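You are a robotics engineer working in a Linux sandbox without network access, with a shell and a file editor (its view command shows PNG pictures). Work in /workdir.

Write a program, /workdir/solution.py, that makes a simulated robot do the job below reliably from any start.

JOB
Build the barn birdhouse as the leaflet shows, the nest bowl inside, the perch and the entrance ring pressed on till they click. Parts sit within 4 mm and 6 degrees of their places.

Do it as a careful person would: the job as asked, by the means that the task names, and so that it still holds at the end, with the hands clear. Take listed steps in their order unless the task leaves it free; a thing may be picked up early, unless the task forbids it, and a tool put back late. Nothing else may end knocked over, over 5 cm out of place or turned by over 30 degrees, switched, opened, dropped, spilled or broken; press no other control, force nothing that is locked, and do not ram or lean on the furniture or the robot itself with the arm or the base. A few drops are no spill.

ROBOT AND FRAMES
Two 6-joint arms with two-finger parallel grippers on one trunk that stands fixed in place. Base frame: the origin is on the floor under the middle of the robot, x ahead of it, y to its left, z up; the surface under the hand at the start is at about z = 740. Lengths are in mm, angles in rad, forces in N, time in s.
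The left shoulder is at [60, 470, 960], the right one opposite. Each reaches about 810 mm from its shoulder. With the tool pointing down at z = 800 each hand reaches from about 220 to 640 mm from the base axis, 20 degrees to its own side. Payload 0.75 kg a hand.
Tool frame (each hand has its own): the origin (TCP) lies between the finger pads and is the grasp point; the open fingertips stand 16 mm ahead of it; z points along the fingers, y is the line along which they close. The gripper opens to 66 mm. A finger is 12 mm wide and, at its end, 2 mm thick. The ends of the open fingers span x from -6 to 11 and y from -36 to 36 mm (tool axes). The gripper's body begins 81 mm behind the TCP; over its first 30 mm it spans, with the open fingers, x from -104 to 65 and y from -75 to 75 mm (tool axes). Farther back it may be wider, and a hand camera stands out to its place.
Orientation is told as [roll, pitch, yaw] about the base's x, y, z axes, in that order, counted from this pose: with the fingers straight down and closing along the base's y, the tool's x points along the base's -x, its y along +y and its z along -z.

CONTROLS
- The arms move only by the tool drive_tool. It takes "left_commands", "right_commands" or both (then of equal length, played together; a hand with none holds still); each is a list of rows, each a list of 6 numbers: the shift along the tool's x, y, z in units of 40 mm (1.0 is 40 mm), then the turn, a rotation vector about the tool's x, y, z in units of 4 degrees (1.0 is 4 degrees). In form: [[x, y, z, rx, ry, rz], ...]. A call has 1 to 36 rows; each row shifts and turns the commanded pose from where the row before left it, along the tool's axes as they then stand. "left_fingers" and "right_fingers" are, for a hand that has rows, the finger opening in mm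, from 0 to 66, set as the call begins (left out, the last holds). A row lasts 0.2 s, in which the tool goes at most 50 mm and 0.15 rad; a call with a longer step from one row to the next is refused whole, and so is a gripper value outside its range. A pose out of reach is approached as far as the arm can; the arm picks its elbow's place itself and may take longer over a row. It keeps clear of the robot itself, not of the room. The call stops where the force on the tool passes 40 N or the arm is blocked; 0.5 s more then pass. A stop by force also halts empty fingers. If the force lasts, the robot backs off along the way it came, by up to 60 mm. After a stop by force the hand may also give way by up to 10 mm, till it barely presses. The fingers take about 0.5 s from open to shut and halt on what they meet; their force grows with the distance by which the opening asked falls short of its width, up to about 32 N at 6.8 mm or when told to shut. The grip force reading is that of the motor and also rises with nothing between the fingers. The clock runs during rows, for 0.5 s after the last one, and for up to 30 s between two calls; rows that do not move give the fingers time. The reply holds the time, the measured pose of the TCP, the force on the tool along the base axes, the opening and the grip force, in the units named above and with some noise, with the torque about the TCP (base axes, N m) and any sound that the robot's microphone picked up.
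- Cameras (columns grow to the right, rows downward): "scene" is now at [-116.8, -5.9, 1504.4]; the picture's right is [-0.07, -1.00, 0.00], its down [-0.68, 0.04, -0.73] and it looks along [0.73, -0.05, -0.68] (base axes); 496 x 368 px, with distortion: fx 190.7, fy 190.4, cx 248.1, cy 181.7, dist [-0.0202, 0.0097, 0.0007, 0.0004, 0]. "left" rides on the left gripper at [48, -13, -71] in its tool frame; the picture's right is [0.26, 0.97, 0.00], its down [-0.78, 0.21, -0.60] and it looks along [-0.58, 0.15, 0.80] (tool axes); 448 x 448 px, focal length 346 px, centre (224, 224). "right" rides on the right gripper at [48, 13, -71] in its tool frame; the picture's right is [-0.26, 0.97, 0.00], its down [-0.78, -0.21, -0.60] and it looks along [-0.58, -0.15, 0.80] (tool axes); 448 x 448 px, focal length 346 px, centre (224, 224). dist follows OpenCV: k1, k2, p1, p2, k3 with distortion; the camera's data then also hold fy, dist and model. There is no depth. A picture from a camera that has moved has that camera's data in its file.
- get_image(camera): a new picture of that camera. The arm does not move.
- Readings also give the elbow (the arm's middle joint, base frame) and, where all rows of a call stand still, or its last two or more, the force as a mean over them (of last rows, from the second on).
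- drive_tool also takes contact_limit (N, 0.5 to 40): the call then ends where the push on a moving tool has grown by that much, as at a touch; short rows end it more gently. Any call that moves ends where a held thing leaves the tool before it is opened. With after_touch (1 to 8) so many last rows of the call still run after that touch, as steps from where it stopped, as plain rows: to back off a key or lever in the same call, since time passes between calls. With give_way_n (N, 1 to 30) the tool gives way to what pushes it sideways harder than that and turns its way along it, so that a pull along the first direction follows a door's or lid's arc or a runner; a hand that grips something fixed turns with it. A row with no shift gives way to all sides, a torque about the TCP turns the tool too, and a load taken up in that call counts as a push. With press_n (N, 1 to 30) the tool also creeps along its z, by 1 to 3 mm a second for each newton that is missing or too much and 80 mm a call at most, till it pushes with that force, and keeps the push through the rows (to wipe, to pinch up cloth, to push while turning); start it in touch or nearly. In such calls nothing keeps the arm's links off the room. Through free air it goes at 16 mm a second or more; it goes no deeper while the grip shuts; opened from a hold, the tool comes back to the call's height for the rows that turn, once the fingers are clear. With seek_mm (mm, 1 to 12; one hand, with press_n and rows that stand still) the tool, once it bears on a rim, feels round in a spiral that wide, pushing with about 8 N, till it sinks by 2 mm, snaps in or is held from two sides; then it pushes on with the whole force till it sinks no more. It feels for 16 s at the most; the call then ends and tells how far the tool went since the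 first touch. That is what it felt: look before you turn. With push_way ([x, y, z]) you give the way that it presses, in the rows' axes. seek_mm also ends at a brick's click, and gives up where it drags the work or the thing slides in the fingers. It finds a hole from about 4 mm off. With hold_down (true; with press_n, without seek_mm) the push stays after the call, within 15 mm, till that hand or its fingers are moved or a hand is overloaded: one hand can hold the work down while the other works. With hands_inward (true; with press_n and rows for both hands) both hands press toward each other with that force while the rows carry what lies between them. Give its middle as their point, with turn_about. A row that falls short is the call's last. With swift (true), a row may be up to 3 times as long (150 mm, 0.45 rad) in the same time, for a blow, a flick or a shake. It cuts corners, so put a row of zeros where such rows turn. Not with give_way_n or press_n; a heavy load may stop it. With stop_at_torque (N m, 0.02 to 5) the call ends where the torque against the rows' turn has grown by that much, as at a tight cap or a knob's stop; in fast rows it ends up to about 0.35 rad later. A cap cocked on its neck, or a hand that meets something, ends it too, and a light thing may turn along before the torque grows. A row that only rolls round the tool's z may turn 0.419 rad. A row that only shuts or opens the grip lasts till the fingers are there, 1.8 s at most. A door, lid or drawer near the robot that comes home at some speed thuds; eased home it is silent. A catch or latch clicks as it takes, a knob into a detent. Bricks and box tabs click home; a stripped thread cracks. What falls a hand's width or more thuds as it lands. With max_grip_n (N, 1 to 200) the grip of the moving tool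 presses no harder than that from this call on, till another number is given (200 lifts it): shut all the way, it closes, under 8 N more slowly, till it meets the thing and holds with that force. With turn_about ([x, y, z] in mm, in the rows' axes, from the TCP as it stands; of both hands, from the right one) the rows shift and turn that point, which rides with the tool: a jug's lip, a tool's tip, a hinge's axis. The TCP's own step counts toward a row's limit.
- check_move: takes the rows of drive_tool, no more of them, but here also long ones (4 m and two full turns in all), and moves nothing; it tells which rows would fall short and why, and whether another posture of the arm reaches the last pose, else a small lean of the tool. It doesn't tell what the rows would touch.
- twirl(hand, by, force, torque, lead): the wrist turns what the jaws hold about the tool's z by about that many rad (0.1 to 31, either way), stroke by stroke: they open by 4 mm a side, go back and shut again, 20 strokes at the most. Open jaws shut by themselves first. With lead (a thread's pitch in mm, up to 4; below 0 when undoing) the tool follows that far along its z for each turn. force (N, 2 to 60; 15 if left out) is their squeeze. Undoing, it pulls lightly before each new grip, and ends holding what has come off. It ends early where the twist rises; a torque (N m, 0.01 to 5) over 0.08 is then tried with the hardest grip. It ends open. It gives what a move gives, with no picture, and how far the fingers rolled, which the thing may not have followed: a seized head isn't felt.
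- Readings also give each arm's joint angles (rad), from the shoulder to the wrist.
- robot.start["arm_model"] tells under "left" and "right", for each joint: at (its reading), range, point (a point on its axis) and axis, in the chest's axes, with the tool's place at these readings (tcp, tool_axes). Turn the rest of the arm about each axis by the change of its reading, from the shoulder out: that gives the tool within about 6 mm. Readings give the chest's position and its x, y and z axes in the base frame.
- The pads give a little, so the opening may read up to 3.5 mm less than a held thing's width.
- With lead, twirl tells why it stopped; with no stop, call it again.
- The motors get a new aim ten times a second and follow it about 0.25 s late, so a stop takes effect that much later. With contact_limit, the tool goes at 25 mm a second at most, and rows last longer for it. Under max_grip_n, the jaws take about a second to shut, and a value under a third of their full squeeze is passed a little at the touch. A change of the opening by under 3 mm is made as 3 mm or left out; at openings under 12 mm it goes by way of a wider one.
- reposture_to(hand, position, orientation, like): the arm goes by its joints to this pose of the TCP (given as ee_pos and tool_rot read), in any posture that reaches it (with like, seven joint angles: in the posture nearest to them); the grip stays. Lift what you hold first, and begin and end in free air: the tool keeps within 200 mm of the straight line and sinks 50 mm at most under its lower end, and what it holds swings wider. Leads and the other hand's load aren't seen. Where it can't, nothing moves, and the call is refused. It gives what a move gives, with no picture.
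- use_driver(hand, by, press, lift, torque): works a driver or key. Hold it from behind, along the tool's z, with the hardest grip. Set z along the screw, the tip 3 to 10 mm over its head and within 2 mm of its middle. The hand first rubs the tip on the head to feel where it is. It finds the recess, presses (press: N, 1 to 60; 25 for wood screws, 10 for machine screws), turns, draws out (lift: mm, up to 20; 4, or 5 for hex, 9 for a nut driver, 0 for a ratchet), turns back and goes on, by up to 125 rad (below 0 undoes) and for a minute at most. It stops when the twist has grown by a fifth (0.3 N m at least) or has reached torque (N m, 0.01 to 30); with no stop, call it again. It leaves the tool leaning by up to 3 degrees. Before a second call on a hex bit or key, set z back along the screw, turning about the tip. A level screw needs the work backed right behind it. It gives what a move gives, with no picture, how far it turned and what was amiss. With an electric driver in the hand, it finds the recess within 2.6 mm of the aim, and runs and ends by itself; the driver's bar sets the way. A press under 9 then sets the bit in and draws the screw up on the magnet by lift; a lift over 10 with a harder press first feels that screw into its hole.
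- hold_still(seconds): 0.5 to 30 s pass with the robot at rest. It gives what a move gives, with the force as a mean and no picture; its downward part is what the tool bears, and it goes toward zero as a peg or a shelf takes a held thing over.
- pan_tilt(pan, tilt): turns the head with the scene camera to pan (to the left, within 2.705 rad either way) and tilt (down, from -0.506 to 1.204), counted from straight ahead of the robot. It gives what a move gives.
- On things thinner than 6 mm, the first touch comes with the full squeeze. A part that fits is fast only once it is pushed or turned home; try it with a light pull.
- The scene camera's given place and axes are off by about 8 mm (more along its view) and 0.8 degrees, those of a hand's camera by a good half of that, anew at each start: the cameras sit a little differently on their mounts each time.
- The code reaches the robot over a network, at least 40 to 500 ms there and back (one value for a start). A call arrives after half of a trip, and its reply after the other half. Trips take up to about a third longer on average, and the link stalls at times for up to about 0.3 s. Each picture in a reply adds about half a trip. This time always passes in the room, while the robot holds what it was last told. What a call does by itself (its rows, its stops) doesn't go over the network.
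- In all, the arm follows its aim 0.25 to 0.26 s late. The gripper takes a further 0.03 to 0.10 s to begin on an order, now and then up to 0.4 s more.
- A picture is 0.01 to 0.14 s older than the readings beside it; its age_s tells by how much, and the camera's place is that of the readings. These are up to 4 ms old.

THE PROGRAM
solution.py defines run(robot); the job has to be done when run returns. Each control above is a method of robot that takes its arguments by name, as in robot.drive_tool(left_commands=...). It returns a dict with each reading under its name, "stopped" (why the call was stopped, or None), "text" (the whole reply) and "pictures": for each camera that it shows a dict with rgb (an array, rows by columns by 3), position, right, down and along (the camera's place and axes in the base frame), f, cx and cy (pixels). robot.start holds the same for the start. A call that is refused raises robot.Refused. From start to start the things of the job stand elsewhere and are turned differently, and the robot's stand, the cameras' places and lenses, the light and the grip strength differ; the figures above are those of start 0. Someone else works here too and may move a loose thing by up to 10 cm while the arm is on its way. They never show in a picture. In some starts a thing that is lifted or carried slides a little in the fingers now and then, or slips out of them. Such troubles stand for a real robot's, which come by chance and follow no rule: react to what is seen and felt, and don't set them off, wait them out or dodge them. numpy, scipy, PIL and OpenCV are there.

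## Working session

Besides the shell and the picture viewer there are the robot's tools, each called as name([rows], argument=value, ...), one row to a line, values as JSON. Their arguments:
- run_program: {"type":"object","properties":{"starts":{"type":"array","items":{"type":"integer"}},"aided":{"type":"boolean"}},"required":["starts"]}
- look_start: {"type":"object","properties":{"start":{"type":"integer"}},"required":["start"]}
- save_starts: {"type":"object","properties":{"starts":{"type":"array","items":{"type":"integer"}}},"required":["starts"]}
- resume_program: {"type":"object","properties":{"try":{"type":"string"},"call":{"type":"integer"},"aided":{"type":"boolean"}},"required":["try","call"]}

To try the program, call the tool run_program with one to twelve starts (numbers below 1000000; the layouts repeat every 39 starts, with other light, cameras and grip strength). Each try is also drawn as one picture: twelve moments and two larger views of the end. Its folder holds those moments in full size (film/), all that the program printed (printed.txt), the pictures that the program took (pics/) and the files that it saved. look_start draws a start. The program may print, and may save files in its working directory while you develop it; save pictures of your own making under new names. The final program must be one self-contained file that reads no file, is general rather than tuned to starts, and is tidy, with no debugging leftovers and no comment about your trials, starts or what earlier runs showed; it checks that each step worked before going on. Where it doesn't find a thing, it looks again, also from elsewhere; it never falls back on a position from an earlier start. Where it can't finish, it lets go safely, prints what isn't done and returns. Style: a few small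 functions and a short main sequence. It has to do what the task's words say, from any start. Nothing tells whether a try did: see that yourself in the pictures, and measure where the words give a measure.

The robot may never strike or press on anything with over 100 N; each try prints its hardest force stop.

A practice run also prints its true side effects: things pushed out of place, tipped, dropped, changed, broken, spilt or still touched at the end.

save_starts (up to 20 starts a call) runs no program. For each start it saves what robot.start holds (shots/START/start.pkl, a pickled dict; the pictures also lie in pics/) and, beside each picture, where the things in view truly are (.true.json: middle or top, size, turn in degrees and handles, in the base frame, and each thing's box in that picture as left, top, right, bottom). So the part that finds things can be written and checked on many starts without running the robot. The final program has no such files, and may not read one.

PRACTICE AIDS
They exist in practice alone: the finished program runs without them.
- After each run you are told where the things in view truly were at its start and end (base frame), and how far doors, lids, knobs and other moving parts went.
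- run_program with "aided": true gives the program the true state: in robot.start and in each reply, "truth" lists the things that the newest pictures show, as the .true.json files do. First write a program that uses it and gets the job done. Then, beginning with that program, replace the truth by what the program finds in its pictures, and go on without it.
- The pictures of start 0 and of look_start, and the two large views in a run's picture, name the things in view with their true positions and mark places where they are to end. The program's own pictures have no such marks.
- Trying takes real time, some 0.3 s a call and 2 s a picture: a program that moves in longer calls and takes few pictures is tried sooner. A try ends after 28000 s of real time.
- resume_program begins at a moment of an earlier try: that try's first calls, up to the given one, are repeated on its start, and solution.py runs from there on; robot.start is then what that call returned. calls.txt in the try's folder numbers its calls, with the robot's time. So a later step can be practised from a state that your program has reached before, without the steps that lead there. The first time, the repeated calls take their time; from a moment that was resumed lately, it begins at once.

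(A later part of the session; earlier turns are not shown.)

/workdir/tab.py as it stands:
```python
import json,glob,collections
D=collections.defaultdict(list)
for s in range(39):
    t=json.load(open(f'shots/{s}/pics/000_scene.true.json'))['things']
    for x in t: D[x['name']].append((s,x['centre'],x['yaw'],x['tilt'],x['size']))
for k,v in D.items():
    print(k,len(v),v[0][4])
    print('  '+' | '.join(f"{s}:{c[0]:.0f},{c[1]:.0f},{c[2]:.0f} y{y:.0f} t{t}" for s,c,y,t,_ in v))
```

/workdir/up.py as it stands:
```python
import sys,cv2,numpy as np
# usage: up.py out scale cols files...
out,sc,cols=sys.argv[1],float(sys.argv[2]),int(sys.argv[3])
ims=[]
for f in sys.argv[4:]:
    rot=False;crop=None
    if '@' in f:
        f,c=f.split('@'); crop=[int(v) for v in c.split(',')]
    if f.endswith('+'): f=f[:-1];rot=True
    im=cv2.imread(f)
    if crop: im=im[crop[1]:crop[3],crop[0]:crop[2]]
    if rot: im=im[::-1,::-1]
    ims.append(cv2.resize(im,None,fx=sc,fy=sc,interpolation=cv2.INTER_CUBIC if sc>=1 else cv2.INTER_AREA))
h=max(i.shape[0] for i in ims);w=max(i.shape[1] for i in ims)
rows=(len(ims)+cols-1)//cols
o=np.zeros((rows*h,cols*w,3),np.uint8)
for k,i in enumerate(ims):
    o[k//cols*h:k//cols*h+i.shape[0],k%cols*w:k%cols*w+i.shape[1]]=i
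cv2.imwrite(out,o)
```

View /workdir/v/a.png

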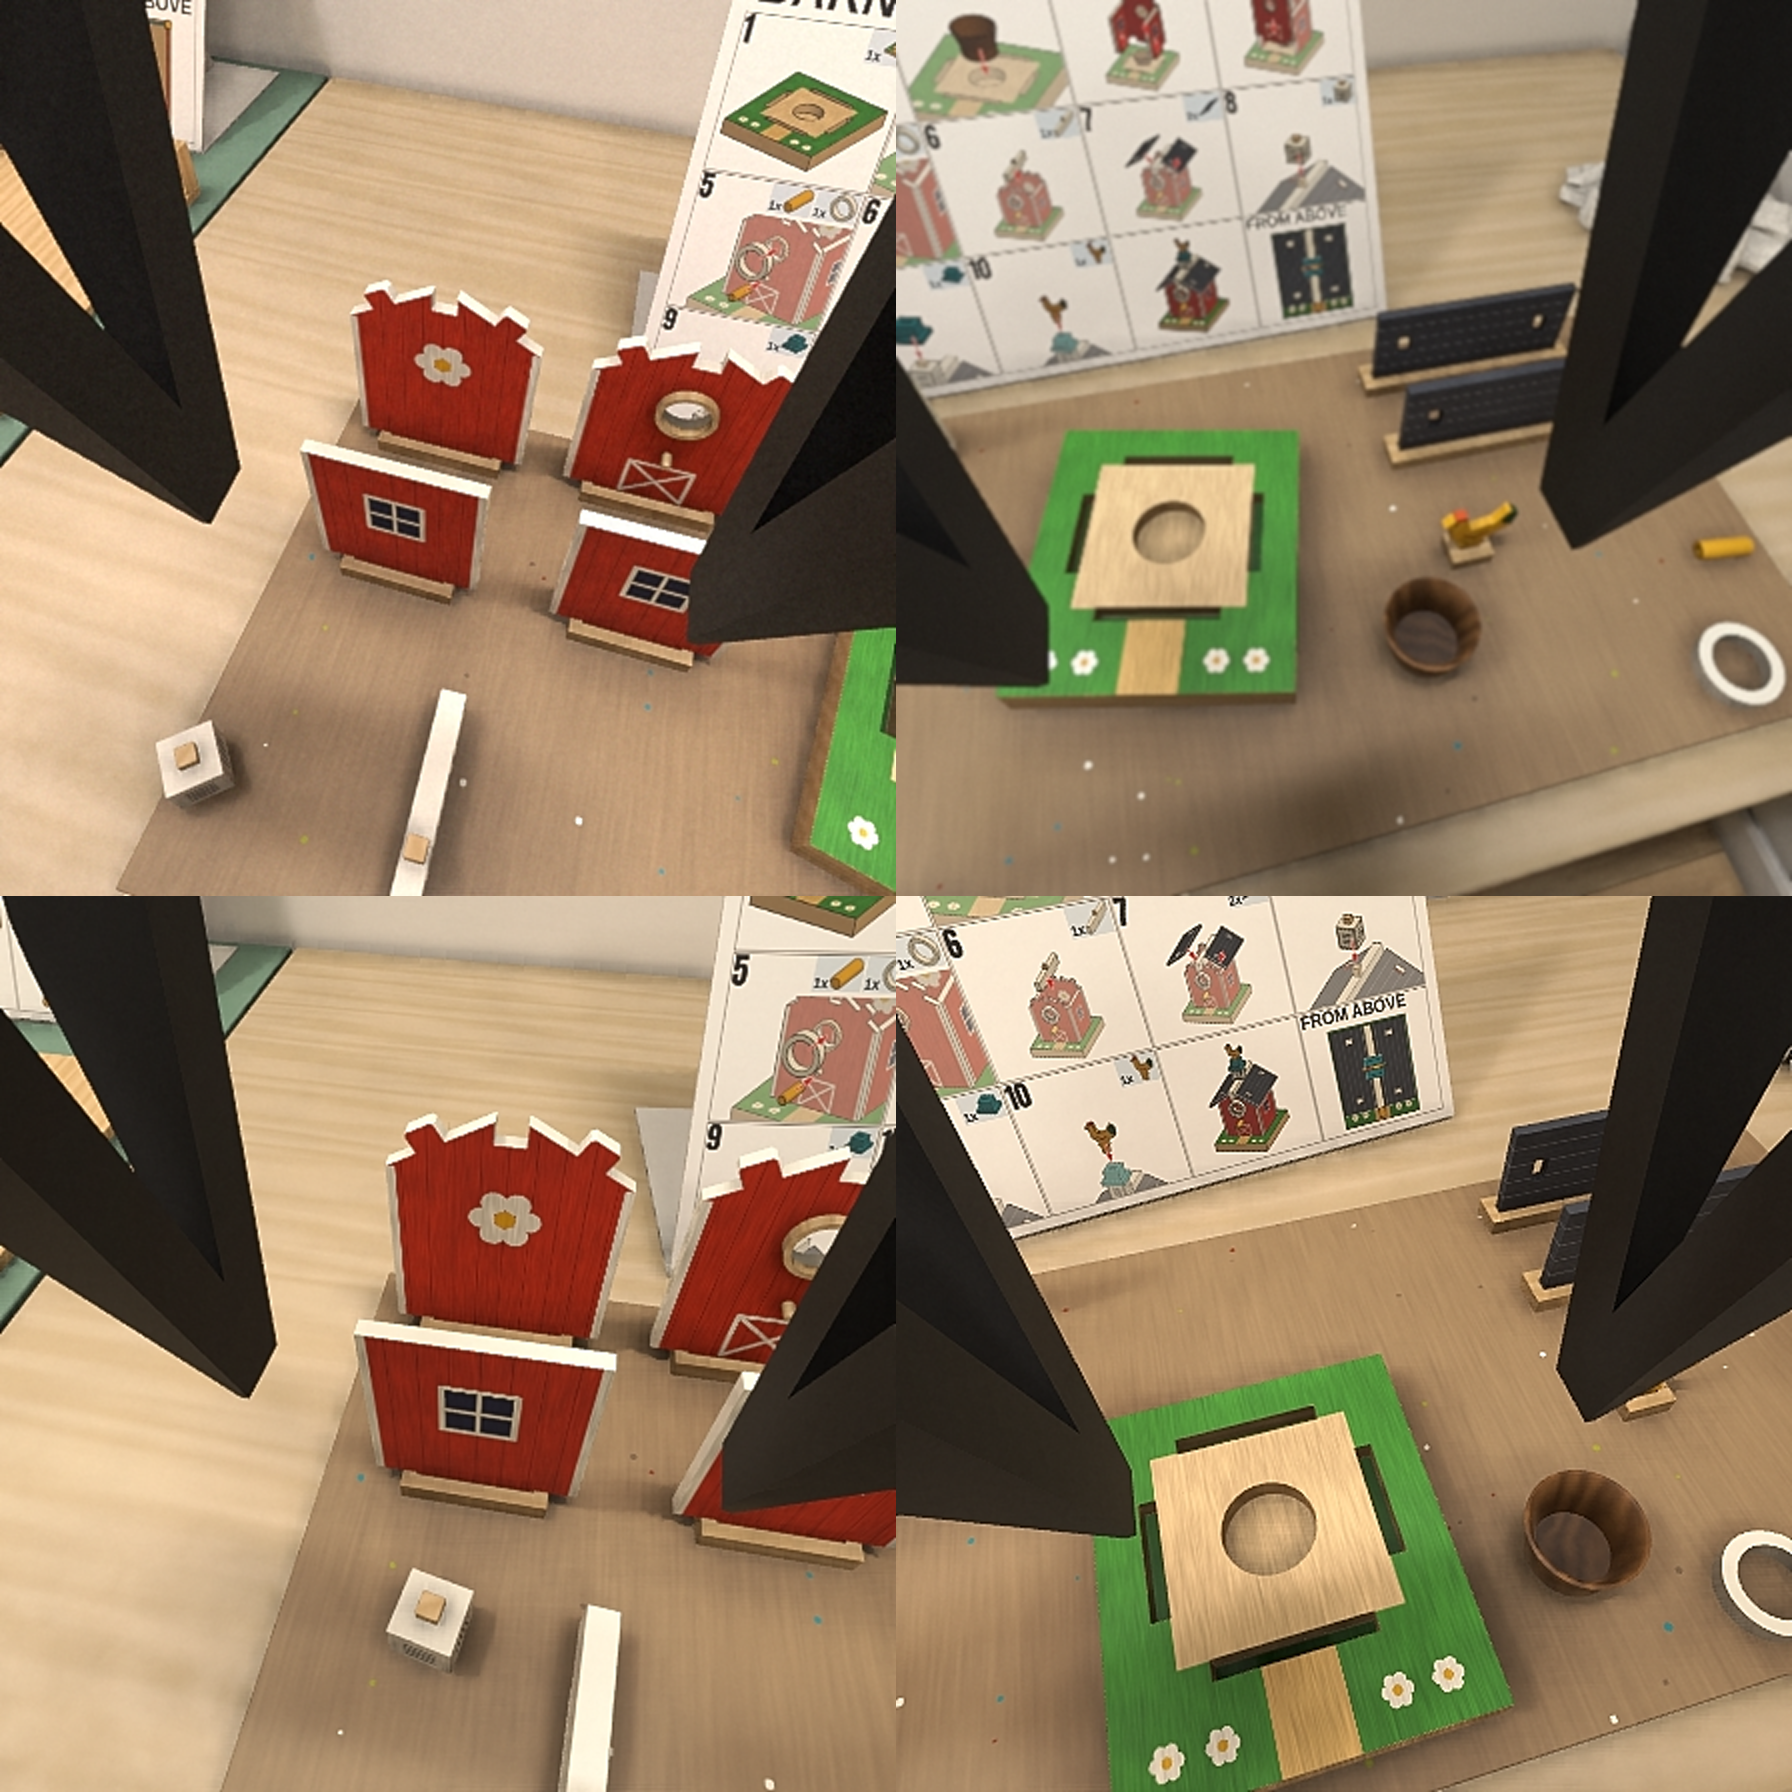

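View /workdir/v/b.png

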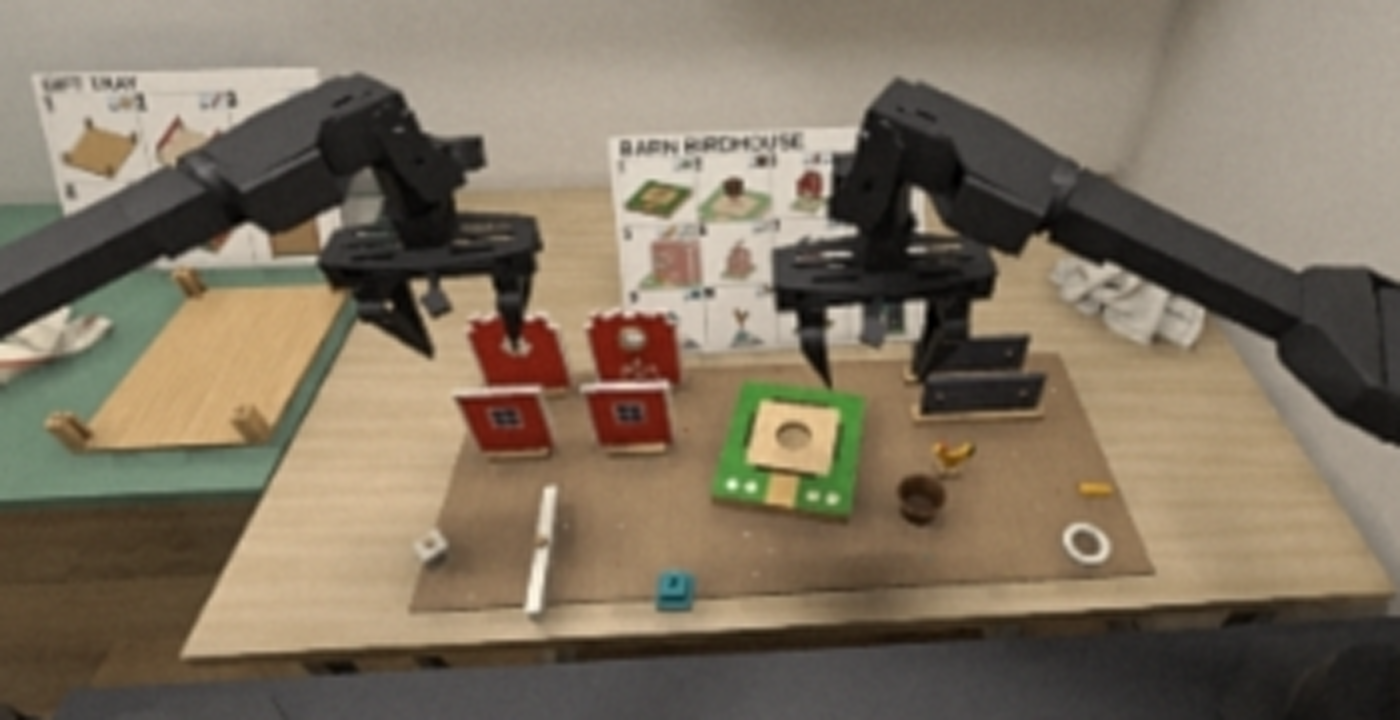

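```bash
cd /workdir; cat > solution.py <<'E'
import numpy as np, os, sys, time
from scipy.spatial.transform import Rotation as Rot
R0=np.diag([-1.,1,-1])
def pose(r,h):
    return np.array(r[h+'_ee_pos']), Rot.from_euler('xyz',r[h+'_tool_rot']).as_matrix()@R0
def run(robot):
    print(os.getcwd(), os.path.exists('/workdir/up.py'), sys.path, os.cpu_count(), [a for a in dir(robot) if not a.startswith('_')])
    r=robot.start
    print(r.get('truth'))
    cmd={h:pose(r,h) for h in ('left','right')}
    def go(h,p,R,**kw):
        p0,R0_=cmd[h]
        p=np.array(p,float)
        rv=Rot.from_matrix(R0_.T@R).as_rotvec()
        n=int(max(1,np.ceil(np.linalg.norm(p-p0)/30),np.ceil(np.linalg.norm(rv)/0.12)))
        rows=[];Rc=R0_
        for i in range(n):
            rows.append(list(Rc.T@(p-p0)/n/40)+list(np.degrees(rv/n)/4))
            Rc=Rc@Rot.from_rotvec(rv/n).as_matrix()
        t=time.time()
        r=robot.drive_tool(**{h+'_commands':rows},**kw)
        cmd[h]=(p,R)
        pm,Rm=pose(r,h)
        print(h,p,'err',np.round(pm-p,1),np.round(np.degrees(Rot.from_matrix(Rm@R.T).as_rotvec()),1),r['stopped'],list(r['pictures']),round(time.time()-t,1))
        return r
    def ori(yaw,pitch=0,roll=0): return Rot.from_euler('xyz',np.radians([roll,pitch,yaw])).as_matrix()@R0
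    r=go('left',[350,350,1050],ori(0)); print(r['text'])
    r=go('right',[560,-60,1000],ori(15,-25)); 
    r=robot.get_image(camera='right'); print(r['text'], r.keys())
    for y in (-130,-20,90):
        for z in (1000,920):
            r=go('right',[620,y,z],ori(15,-30)); 
            r=robot.get_image(camera='right')
    print(robot.check_move(right_commands=[[0,0,-30,0,0,0]]))
    print(robot.hold_still(seconds=0.5)['text'])
E
```

```text
(no output)
```

run_program(starts=[0], aided=true)

```text
start 0: the program ran to its end; ended at 18 s after 17 calls; force stops 0; side effects: none; picture: runs/004_start0/film.png
truly, at the start (base frame, mm): birdhouse floor middle [460.0, -33.0, 759.0], turned -103.0 degrees; nest bowl middle [372.0, -174.0, 763.0], turned 97.0 degrees; front gable middle [575.0, 160.0, 820.0], turned -90.0 degrees; flower gable middle [580.0, 305.0, 820.0], turned -90.0 degrees; window wall middle [480.0, 302.0, 804.0], turned -90.0 degrees; roof panel middle [580.0, -275.0, 783.0], turned -170.0 degrees; window wall middle [480.0, 158.0, 804.0], turned -90.0 degrees; roof panel middle [510.0, -275.0, 783.0], turned -170.0 degrees; ridge beam middle [334.0, 244.0, 765.0], turned -87.0 degrees; wooden cupola middle [340.0, 365.0, 763.0], turned -139.0 degrees; cupola roof middle [284.0, 101.0, 758.0], turned 177.0 degrees; rooster vane middle [425.0, -222.0, 772.0], turned -90.0 degrees; entrance ring middle [313.0, -350.0, 752.0], turned 109.0 degrees; wooden perch middle [385.0, -387.0, 752.0], turned -8.0 degrees; birdhouse project board middle [450.0, -20.0, 749.0], turned -90.0 degrees
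truly, at the end (base frame, mm): birdhouse floor middle [460.0, -33.0, 759.0], turned -103.0 degrees; nest bowl middle [372.0, -174.0, 763.0], turned 97.0 degrees; front gable middle [575.0, 160.0, 820.0], turned -90.0 degrees; flower gable middle [580.0, 305.0, 820.0], turned -90.0 degrees; window wall middle [480.0, 302.0, 804.0], turned -90.0 degrees; roof panel middle [580.0, -275.0, 783.0], turned -170.0 degrees; window wall middle [480.0, 158.0, 804.0], turned -90.0 degrees; roof panel middle [510.0, -275.0, 783.0], turned -170.0 degrees; ridge beam middle [334.0, 244.0, 765.0], turned -87.0 degrees; wooden cupola middle [340.0, 365.0, 763.0], turned -139.0 degrees; cupola roof middle [284.0, 101.0, 758.0], turned 177.0 degrees; rooster vane middle [425.0, -222.0, 772.0], turned -90.0 degrees; entrance ring middle [313.0, -350.0, 752.0], turned 109.0 degrees; wooden perch middle [385.0, -387.0, 752.0], turned -8.0 degrees; birdhouse project board middle [450.0, -20.0, 749.0], turned -90.0 degrees; birdhouse leaflet middle [745.0, -21.0, 873.0], turned -88.0 degrees
0], 'size': [99.0, 8.0, 116.0], 'yaw': -90.0, 'tilt': 0, 'foot_top_z': [746.0, 862.0]}, {'name': 'roof panel', 'centre': [580.0, -275.0, 783.0], 'size': [74.0, 152.0, 8.0], 'yaw': -170.0, 'tilt': 90, 'foot_top_z': [746.0, 820.0]}, {'name': 'window wall', 'centre': [480.0, 158.0, 804.0], 'size': [99.0, 8.0, 116.0], 'yaw': -90.0, 'tilt': 0, 'foot_top_z': [746.0, 862.0]}, {'name': 'roof panel', 'centre': [510.0, -275.0, 783.0], 'size': [74.0, 152.0, 8.0], 'yaw': -170.0, 'tilt': 90, 'foot_top_z': [746.0, 820.0]}, {'name': 'ridge beam', 'centre': [334.0, 244.0, 765.0], 'size': [14.0, 152.0, 39.0], 'yaw': -87.0, 'tilt': 0, 'foot_top_z': [746.0, 785.0]}, {'name': 'wooden cupola', 'centre': [340.0, 365.0, 763.0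], 'size': [28.0, 28.0, 35.0], 'yaw': -139.0, 'tilt': 0, 'foot_top_z': [746.0, 781.0]}, {'name': 'cupola roof', 'centre': [284.0, 101.0, 758.0], 'size': [38.0, 38.0, 24.0], 'yaw': 177.0, 'tilt': 0, 'foot_top_z': [746.0, 770.0]}, {'name': 'rooster vane', 'centre': [425.0, -222.0, 772.0], 'size': [49.0, 6.0, 53.0], 'yaw': -90.0, 'tilt': 0, 'foot_top_z': [746.0, 799.0]}, {'name': 'entrance ring', 'centre': [313.0, -350.0, 752.0], 'size': [48.0, 48.0, 12.0], 'yaw': 109.0, 'tilt': 0, 'foot_top_z': [746.0, 758.0]}, {'name': 'wooden perch', 'centre': [385.0, -387.0, 752.0], 'size': [13.0, 13.0, 36.0], 'yaw': -8.0, 'tilt': 90, 'foot_top_z': [746.0, 759.0]}, {'name': 'birdhouse project board', 'centre': [450.0, -20.0, 749.0], 'size': [800.0, 340.0, 18.0], 'yaw': -90.0, 'tilt': 0, 'foot_top_z': [740.0, 758.0]}, {'name': 'birdhouse leaflet', 'centre': [745.0, -21.0, 873.0], 'size': [420.0, 193.0, 265.0], 'yaw': -88.0, 'tilt': 0, 'foot_top_z': [740.0, 1005.0]}], 'pictures': {}}
time: 17.8
left_ee_pos: [352.5, 350.5, 1045.3]
left_tool_rot: [0.004, 0.014, 0.003]
left_ft_force: [6.2, -3.1, 1.9]
left_mean force: [5.98, -2.71, 2.72]
left_moment: [0.12, 0.16, 0.05]
left_gripper_width: 66.0
left_gripper_force: 0.0
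left_joint angles: [0.386, -0.133, 0.0, 1.77, 0.003, 1.518, 0.389]
left_elbow: [78.1, 463.1, 1265.0]
right_ee_pos: [590.3, -56.4, 800.7]
right_tool_rot: [-0.002, -0.457, 0.246]
right_ft_force: [13.3, 11.5, -2.6]
right_mean force: [13.5, 11.95, -2.52]
right_moment: [-0.14, 0.19, -0.06]
right_gripper_width: 66.0
right_gripper_force: 0.1
right_joint angles: [0.724, 1.141, 0.0, 0.599, -0.246, 1.004, 0.567]
right_elbow: [282.9, -273.1, 1030.9]
chest position: [0.0, 0.0, 959.8]
chest axes: [[1.0, 0.0, 0.0], [0.0, 1.0, 0.0], [0.0, 0.0, 1.0]]
head pan, tilt: [-0.065, 0.754]
```

```bash
cd /workdir; ls -R runs/004_start0 | head -60; cut -c1-400 runs/004_start0/printed.txt | grep -v -E '^(left_|right_|chest|head)'; cut -c1-200 runs/004_start0/calls.txt
```

```text
runs/004_start0:
calls.txt
film
film.png
pics
printed.txt
solution.py

runs/004_start0/film:
00_0s.png
01_0s.png
02_7s.png
03_7s.png
04_7s.png
05_12s.png
06_12s.png
07_18s.png
08_18s.png
09_18s.png
10_18s.png
11_18s.png

runs/004_start0/pics:
000_left.json
000_left.png
000_right.json
000_right.png
000_scene.json
000_scene.png
003_right.json
003_right.png
006_right.json
006_right.png
008_right.json
008_right.png
010_right.json
010_right.png
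013_right.json
013_right.png
015_right.json
015_right.png
017_right.json
017_right.png
[{'name': 'birdhouse floor', 'centre': [460.0, -33.0, 759.0], 'size': [160.0, 180.0, 26.0], 'yaw': -103.0, 'tilt': 0, 'foot_top_z': [746.0, 772.0]}, {'name': 'nest bowl', 'centre': [372.0, -174.0, 763.0], 'size': [53.0, 53.0, 34.0], 'yaw': 97.0, 'tilt': 0, 'foot_top_z': [746.0, 780.0]}, {'name': 'front gable', 'centre': [575.0, 160.0, 820.0], 'size': [116.0, 147.0, 17.0], 'yaw': -90.0, 'tilt': 90,
left [ 350.  350. 1050.] err [ 2.5 -0.8 -4.3] [0.2 0.8 0.1] None [] 1.8
time: 1.5
left joints allow a turn about the tool's z of: [3.316, -2.618]
right [ 560.  -60. 1000.] err [-21.9   0.    7.2] [ 0.4  2.1 -1.3] None [] 3.4
taken dict_keys(['stopped', 'text', 'taken', 'truth', 'pictures'])
right [ 620. -130. 1000.] err [-21.1  -0.7 -19.5] [-1.  4. -1.] None [] 1.9
right [ 620. -130.  920.] err [-24.8  -3.  -14.9] [-0.7  3.6 -0.9] None [] 1.9
right [ 620.  -20. 1000.] err [-22.5 -59.3 -35.5] [ 0.4  2.2 -1.1] None [] 1.6
right [620. -20. 920.] err [-26.6 -62.2 -59.7] [-1.2  3.9 -1. ] None [] 1.6
right [ 620.   90. 1000.] err [ -23.2 -144.8  -97.5] [ 0.2  2.1 -1.1] None [] 1.3
right [620.  90. 920.] err [ -29.9 -146.6 -119. ] [-1.2  3.8 -1. ] None [] 1.7
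{'stopped': None, 'text': 'right hand would fall short: row 1 (row 1: the arm is stretched; short by 731.0 mm and 0.0 rad; no clear posture reaches the last pose from here)', 'right hand would fall short': 'row 1 (row 1: the arm is stretched; short by 731.0 mm and 0.0 rad; no clear posture reaches the last pose from here)', 'truth': [{'name': 'birdhouse floor', 'centre': [460.0, -33.0, 759.0], 'si
time: 17.8
1 1.5 s drive_tool
2 4.3 s drive_tool
3 4.5 s get_image
4 6.6 s drive_tool
5 6.8 s get_image
6 8.5 s drive_tool
7 8.8 s get_image
8 10.5 s drive_tool
9 10.7 s get_image
10 12.3 s drive_tool
11 12.6 s get_image
12 13.9 s drive_tool
13 14.2 s get_image
14 15.8 s drive_tool
15 16.1 s get_image
16 16.5 s check_move
17 17.8 s hold_still
```

View /workdir/runs/004_start0/film.png

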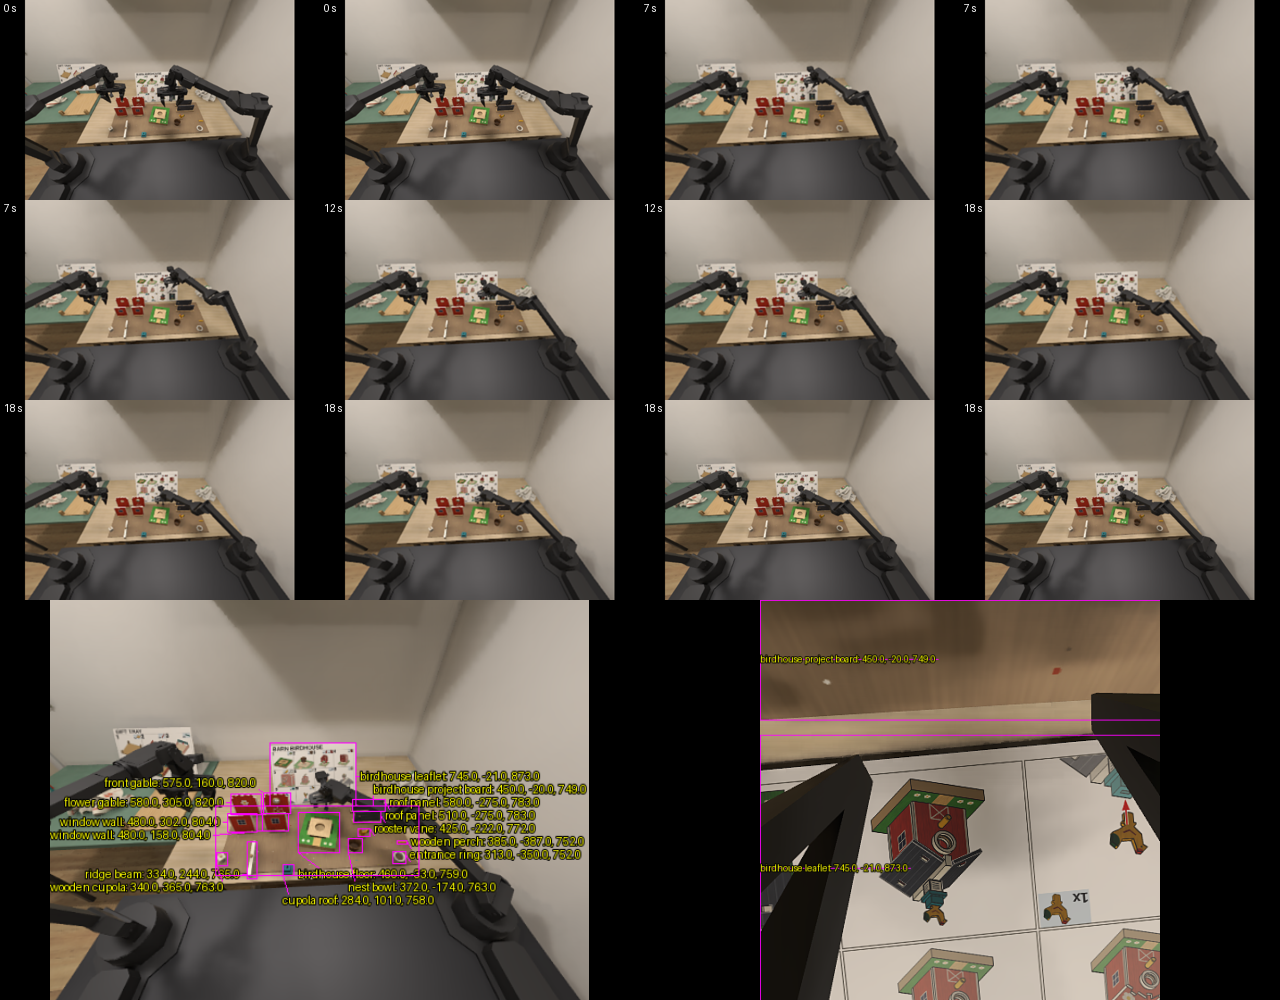

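```bash
cd /workdir; P=runs/004_start0/pics; python3 up.py v/a.png 1.5 3 $P/003_right.png+ $P/006_right.png+ $P/008_right.png+ $P/010_right.png+ $P/013_right.png+ $P/015_right.png+
```

```text
(no output)
```

View /workdir/v/a.png

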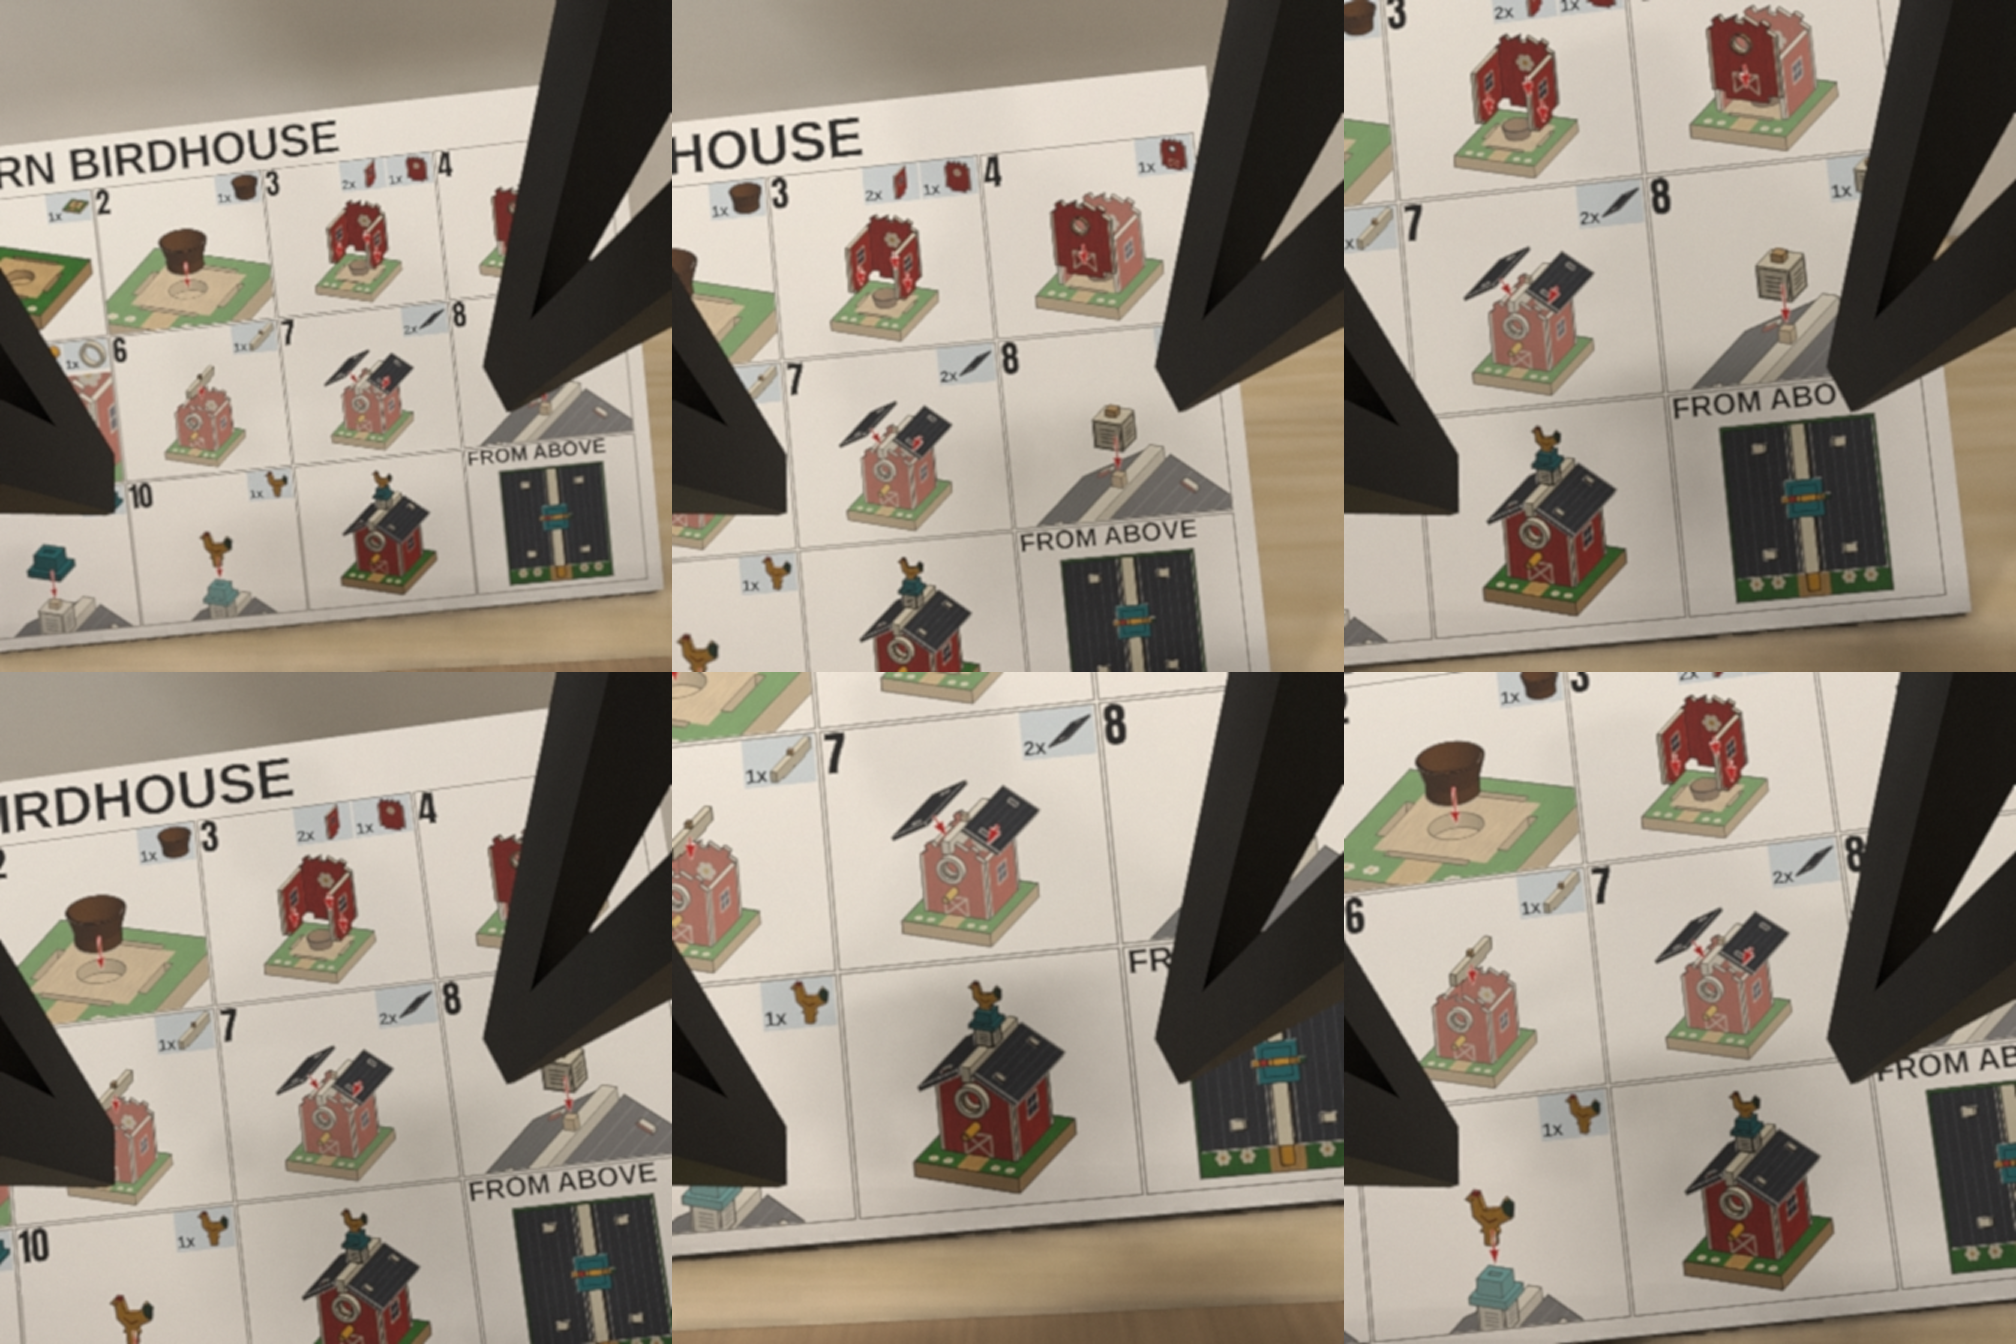

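```bash
cd /workdir
cat > kin.py <<'E'
import numpy as np
from scipy.spatial.transform import Rotation as Rot
DOWN=np.diag([-1.,1,-1])
def T(R=np.eye(3),p=(0,0,0)):
    M=np.eye(4);M[:3,:3]=R;M[:3,3]=p;return M
def rot(ax,a):
    c,s=np.cos(a),np.sin(a)
    return np.array({'x':[[1,0,0],[0,c,-s],[0,s,c]],'y':[[c,0,s],[0,1,0],[-s,0,c]],'z':[[c,-s,0],[s,c,0],[0,0,1]]}[ax],float)
def ori(yaw,pitch=0,roll=0): return Rot.from_euler('xyz',np.radians([roll,pitch,yaw])).as_matrix()@DOWN
def rpose(r,h): return T(Rot.from_euler('xyz',r[h+'_tool_rot']).as_matrix()@DOWN,r[h+'_ee_pos'])
def rv(R): return Rot.from_matrix(R[:3,:3]).as_rotvec()
UP,FORE,HAND=305.94,300.0,199.7
SH={'left':np.array([60,470,959.9]),'right':np.array([60,-470,959.9])}
# own joints: heading, upper arm from vertical, elbow bend, forearm roll, wrist bend, tool roll
def fk(h,q):
    A=rot('z',q[0])@rot('y',q[1]); e=SH[h]+A[:,2]*UP
    B=A@rot('y',q[2]); w=e+B[:,2]*FORE
    C=B@rot('z',q[3])@rot('y',q[4])@rot('z',q[5])
    return T(C,w+C[:,2]*HAND)
def ik(h,M,flip=False):
    w=M[:3,3]-M[:3,2]*HAND-SH[h]; d=np.linalg.norm(w)
    c=np.clip((d*d-UP*UP-FORE*FORE)/(2*UP*FORE),-1,1); q2=np.arccos(c)
    q0=np.arctan2(w[1],w[0]); q1=np.arctan2(np.hypot(w[0],w[1]),w[2])-np.arctan2(FORE*np.sin(q2),UP+FORE*c)
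    N=(rot('z',q0)@rot('y',q1+q2)).T@M[:3,:3]
    s=-1 if flip else 1
    q4=s*np.arccos(np.clip(N[2,2],-1,1)); q3=np.arctan2(s*N[1,2],s*N[0,2]); q5=np.arctan2(s*N[2,1],-s*N[2,0])
    return np.array([q0,q1,q2,q3,q4,q5]),d
E
python3 -c "
from kin import *
import pickle
np.set_printoptions(precision=3,suppress=True,linewidth=150)
for s in (0,1,5,9):
  d=pickle.load(open(f'shots/{s}/start.pkl','rb'))
  for h in ('left','right'):
    M=rpose(d,h); q,dd=ik(h,M); print(h,q,np.array(d[h+'_joint angles']),np.abs(fk(h,q)-M).max().round(5))
    p=d['pictures'][h]; C=T(np.c_[p['right'],p['down'],p['along']],p['position']); print((np.linalg.inv(M)@C)[:3].ravel(),p['f'],p['cx'],p['cy'],p.get('dist'))
  print(d['chest position'], {k:v for k,v in d['pictures']['scene'].items() if k in('f','position','dist')}, d['head pan, tilt'])
r={'right_ee_pos': [590.3, -56.4, 800.7],'right_tool_rot': [-0.002, -0.457, 0.246]}
print(ik('right',rpose(r,'right')))
"
```

```text
left [-0.681  0.219  1.294  0.001  1.64  -0.679] [ 0.682  0.024  0.     1.489 -0.002  1.642  0.679] 0.0
[  0.256  -0.776  -0.577  48.708   0.967   0.204   0.154 -12.933  -0.002  -0.597   0.802 -70.47 ] 345.8 224.0 224.0 None
right [ 1.059  0.532  0.824 -0.001  1.796  1.058] [1.058 0.337 0.    1.018 0.    1.798 1.058] 0.0
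[ -0.257  -0.776  -0.576  47.347   0.966  -0.206  -0.153  12.907  -0.     -0.596   0.803 -69.397] 345.8 224.0 224.0 None
[0.0, 0.0, 959.8] {'position': array([-116.8,   -5.9, 1504.4]), 'f': 190.7, 'dist': array([-0.02 ,  0.01 ,  0.001,  0.   ,  0.   ])} [-0.065, 0.754]
left [-0.733  0.428  1.276  0.001  1.449 -0.731] [0.733 0.234 0.    1.471 0.    1.45  0.731] 0.0
[  0.258  -0.776  -0.576  48.638   0.966   0.207   0.154 -13.061  -0.001  -0.596   0.803 -70.634] 345.8 224.0 224.0 None
right [0.894 0.433 1.235 0.001 1.487 0.894] [0.894 0.237 0.    1.429 0.    1.489 0.894] 0.0
[ -0.255  -0.776  -0.578  47.326   0.967  -0.204  -0.152  12.906   0.     -0.597   0.802 -69.509] 345.8 224.0 224.0 None
[-0.1, -0.1, 960.0] {'position': array([-119.8,  -21.9, 1503.7]), 'f': 211.5, 'dist': array([-0.02 ,  0.01 ,  0.001,  0.   ,  0.   ])} [-0.246, 0.763]
left [-0.364  0.265  1.218  0.001  1.668 -0.364] [ 0.365  0.07   0.     1.412 -0.002  1.67   0.363] 0.0
[  0.257  -0.776  -0.576  48.834   0.966   0.206   0.153 -12.849  -0.     -0.596   0.803 -70.328] 345.8 224.0 224.0 None
right [ 1.076  0.625  0.826 -0.001  1.704  1.076] [1.077 0.429 0.    1.023 0.    1.705 1.075] 0.0
[ -0.255  -0.776  -0.576  47.547   0.967  -0.205  -0.153  12.968   0.001  -0.596   0.803 -69.424] 345.8 224.0 224.0 None
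[0.3, 0.2, 959.9] {'position': array([-119.3,    1.8, 1500. ]), 'f': 250.8, 'dist': array([-0.02 ,  0.01 ,  0.001,  0.   ,  0.   ])} [0.021, 0.805]
left [-0.724  0.39   1.227  0.001  1.537 -0.724] [0.723 0.192 0.    1.424 0.    1.536 0.721] 0.0
[  0.256  -0.775  -0.578  48.834   0.967   0.205   0.152 -12.467   0.001  -0.598   0.802 -70.378] 345.8 224.0 224.0 None
right [ 0.909  0.513  1.159 -0.001  1.485  0.909] [0.909 0.316 0.    1.356 0.    1.484 0.909] 0.0
[ -0.256  -0.775  -0.578  47.426   0.967  -0.206  -0.151  12.897  -0.002  -0.598   0.802 -69.55 ] 345.8 224.0 224.0 None
[-0.0, 0.2, 960.1] {'position': array([-126.6,    4.2, 1489.9]), 'f': 190.9, 'dist': array([-0.02 ,  0.01 ,  0.001,  0.   ,  0.   ])} [0.052, 0.923]
(array([ 0.723,  1.336,  0.406, -0.245,  1.003,  0.568]), np.float64(593.5226822094107))
```

```bash
cd /workdir; cat > dev.py <<'E'
import sys,pickle,time
from kin import *
np.set_printoptions(precision=2,suppress=True,linewidth=170)
LOG=[]
class Arm:
    def __init__(s,robot,h):
        s.robot,s.h=robot,h; s.take(robot.start); s.cmd=s.pose.copy()
    def take(s,r):
        s.r=r; s.pose=rpose(r,s.h); s.force=np.array(r[s.h+'_ft_force']); s.width=r[s.h+'_gripper_width']
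    def rows(s,poses):
        out=[];c=s.cmd
        for P in poses:
            D=np.linalg.inv(c)@P; out.append([float(v) for v in np.r_[D[:3,3]/40,np.degrees(rv(D))/4]]); c=P
        return out
    def path(s,poses,fingers=None,**kw):
        for i in range(0,len(poses),36):
            if fingers is not None: kw[s.h+'_fingers']=fingers
            r=s.robot.drive_tool(**{s.h+'_commands':s.rows(poses[i:i+36])},**kw)
            s.cmd=poses[i:i+36][-1].copy(); s.take(r)
            LOG.append(('move',s.h,s.cmd.copy(),{k:v for k,v in r.items() if k!='pictures'}))
            if r['stopped']: print('STOP',r['stopped']); break
        return r
    def line(s,P,step=30,hold=0,**kw):
        a=s.cmd; w=rv(a[:3,:3].T@P[:3,:3]); d=P[:3,3]-a[:3,3]
        n=int(max(1,np.ceil(np.linalg.norm(d)/step),np.ceil(np.linalg.norm(w)/(step/250))))
        return s.path([T(a[:3,:3]@Rot.from_rotvec(w*k/n).as_matrix(),a[:3,3]+d*k/n) for k in range(1,n+1)]+[P]*hold,**kw)
    def joint(s,P,**kw):
        q0,_=ik(s.h,s.cmd);q1,d=ik(s.h,P); assert d<593,d
        n=int(max(1,np.ceil(np.abs(q1-q0).max()/0.06)))
        return s.path([fk(s.h,q0+(q1-q0)*k/n) for k in range(1,n+1)],**kw)
    def pic(s,cam=None):
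        r=s.robot.get_image(camera=cam or s.h); p=r['pictures'][cam or s.h]
        LOG.append(('pic',cam or s.h,p,s.r['text'],r.get('truth'))); return p
def save(): pickle.dump(LOG,open('log.pkl','wb'))
CAM={'left':T(np.array([[.257,-.776,-.577],[.966,.206,.153],[0,-.597,.802]]),[48.7,-12.9,-70.5]),'right':T(np.array([[-.256,-.776,-.577],[.966,-.206,-.153],[0,-.597,.802]]),[47.4,12.9,-69.5])}
def aim(h,target,dist,az,el,px=(224,150)):
    """tool pose: camera at dist from target, looking along az/el(deg below horizon), target at pixel px; tool x upward/back"""
    a,e=np.radians([az,el]); v=np.array([np.cos(a)*np.cos(e),np.sin(a)*np.cos(e),-np.sin(e)])
    C=CAM[h]; ray=C[:3,:3]@np.array([(px[0]-224)/346,(px[1]-224)/346,1]); ray/=np.linalg.norm(ray)
    side=np.array([-np.sin(a),np.cos(a),0])
    R=Rot.align_vectors([v,side],[ray,[0,1,0]],weights=[1e4,1])[0].as_matrix()
    return T(R,np.array(target)-v*dist-R@C[:3,3])
E
cat > solution.py <<'E'
import sys; sys.path.insert(0,'/workdir')
from dev import *
def run(robot):
    L,R=Arm(robot,'left'),Arm(robot,'right')
    def rep(A):
        print(A.h,A.cmd[:3,3],'err',A.pose[:3,3]-A.cmd[:3,3],'dq',1000*(ik(A.h,A.pose)[0]-ik(A.h,A.cmd)[0]),'F',A.force)
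    L.joint(T(ori(0),[330,330,1000])); rep(L)
    P=T(ori(20),[380,-120,930]); R.joint(P); rep(R)
    for i in range(2): R.line(P); rep(R)
    for ax in range(3):
        for d in [1,2,3,4,6,8,10,12,10,8,6,4,2,0,-2,-4,-6,0]:
            Q=P.copy(); Q[ax,3]+=d; R.line(Q); rep(R)
    R.line(P,hold=10); rep(R)
    rng=np.random.default_rng(0)
    n=0
    while n<16:
        Q=aim('right',[460,-33,772],rng.uniform(230,330),rng.uniform(-20,110),rng.uniform(50,95),px=(230,170))
        q,d=ik('right',Q)
        if d>585 or Q[2,3]<860 or q[1]>1.38 or q[4]<0.3 or q[4]>2.1 or abs(q[3])>1.3: continue
        R.joint(Q); rep(R); R.pic(); n+=1
    save()
E
```

```text
(no output)
```

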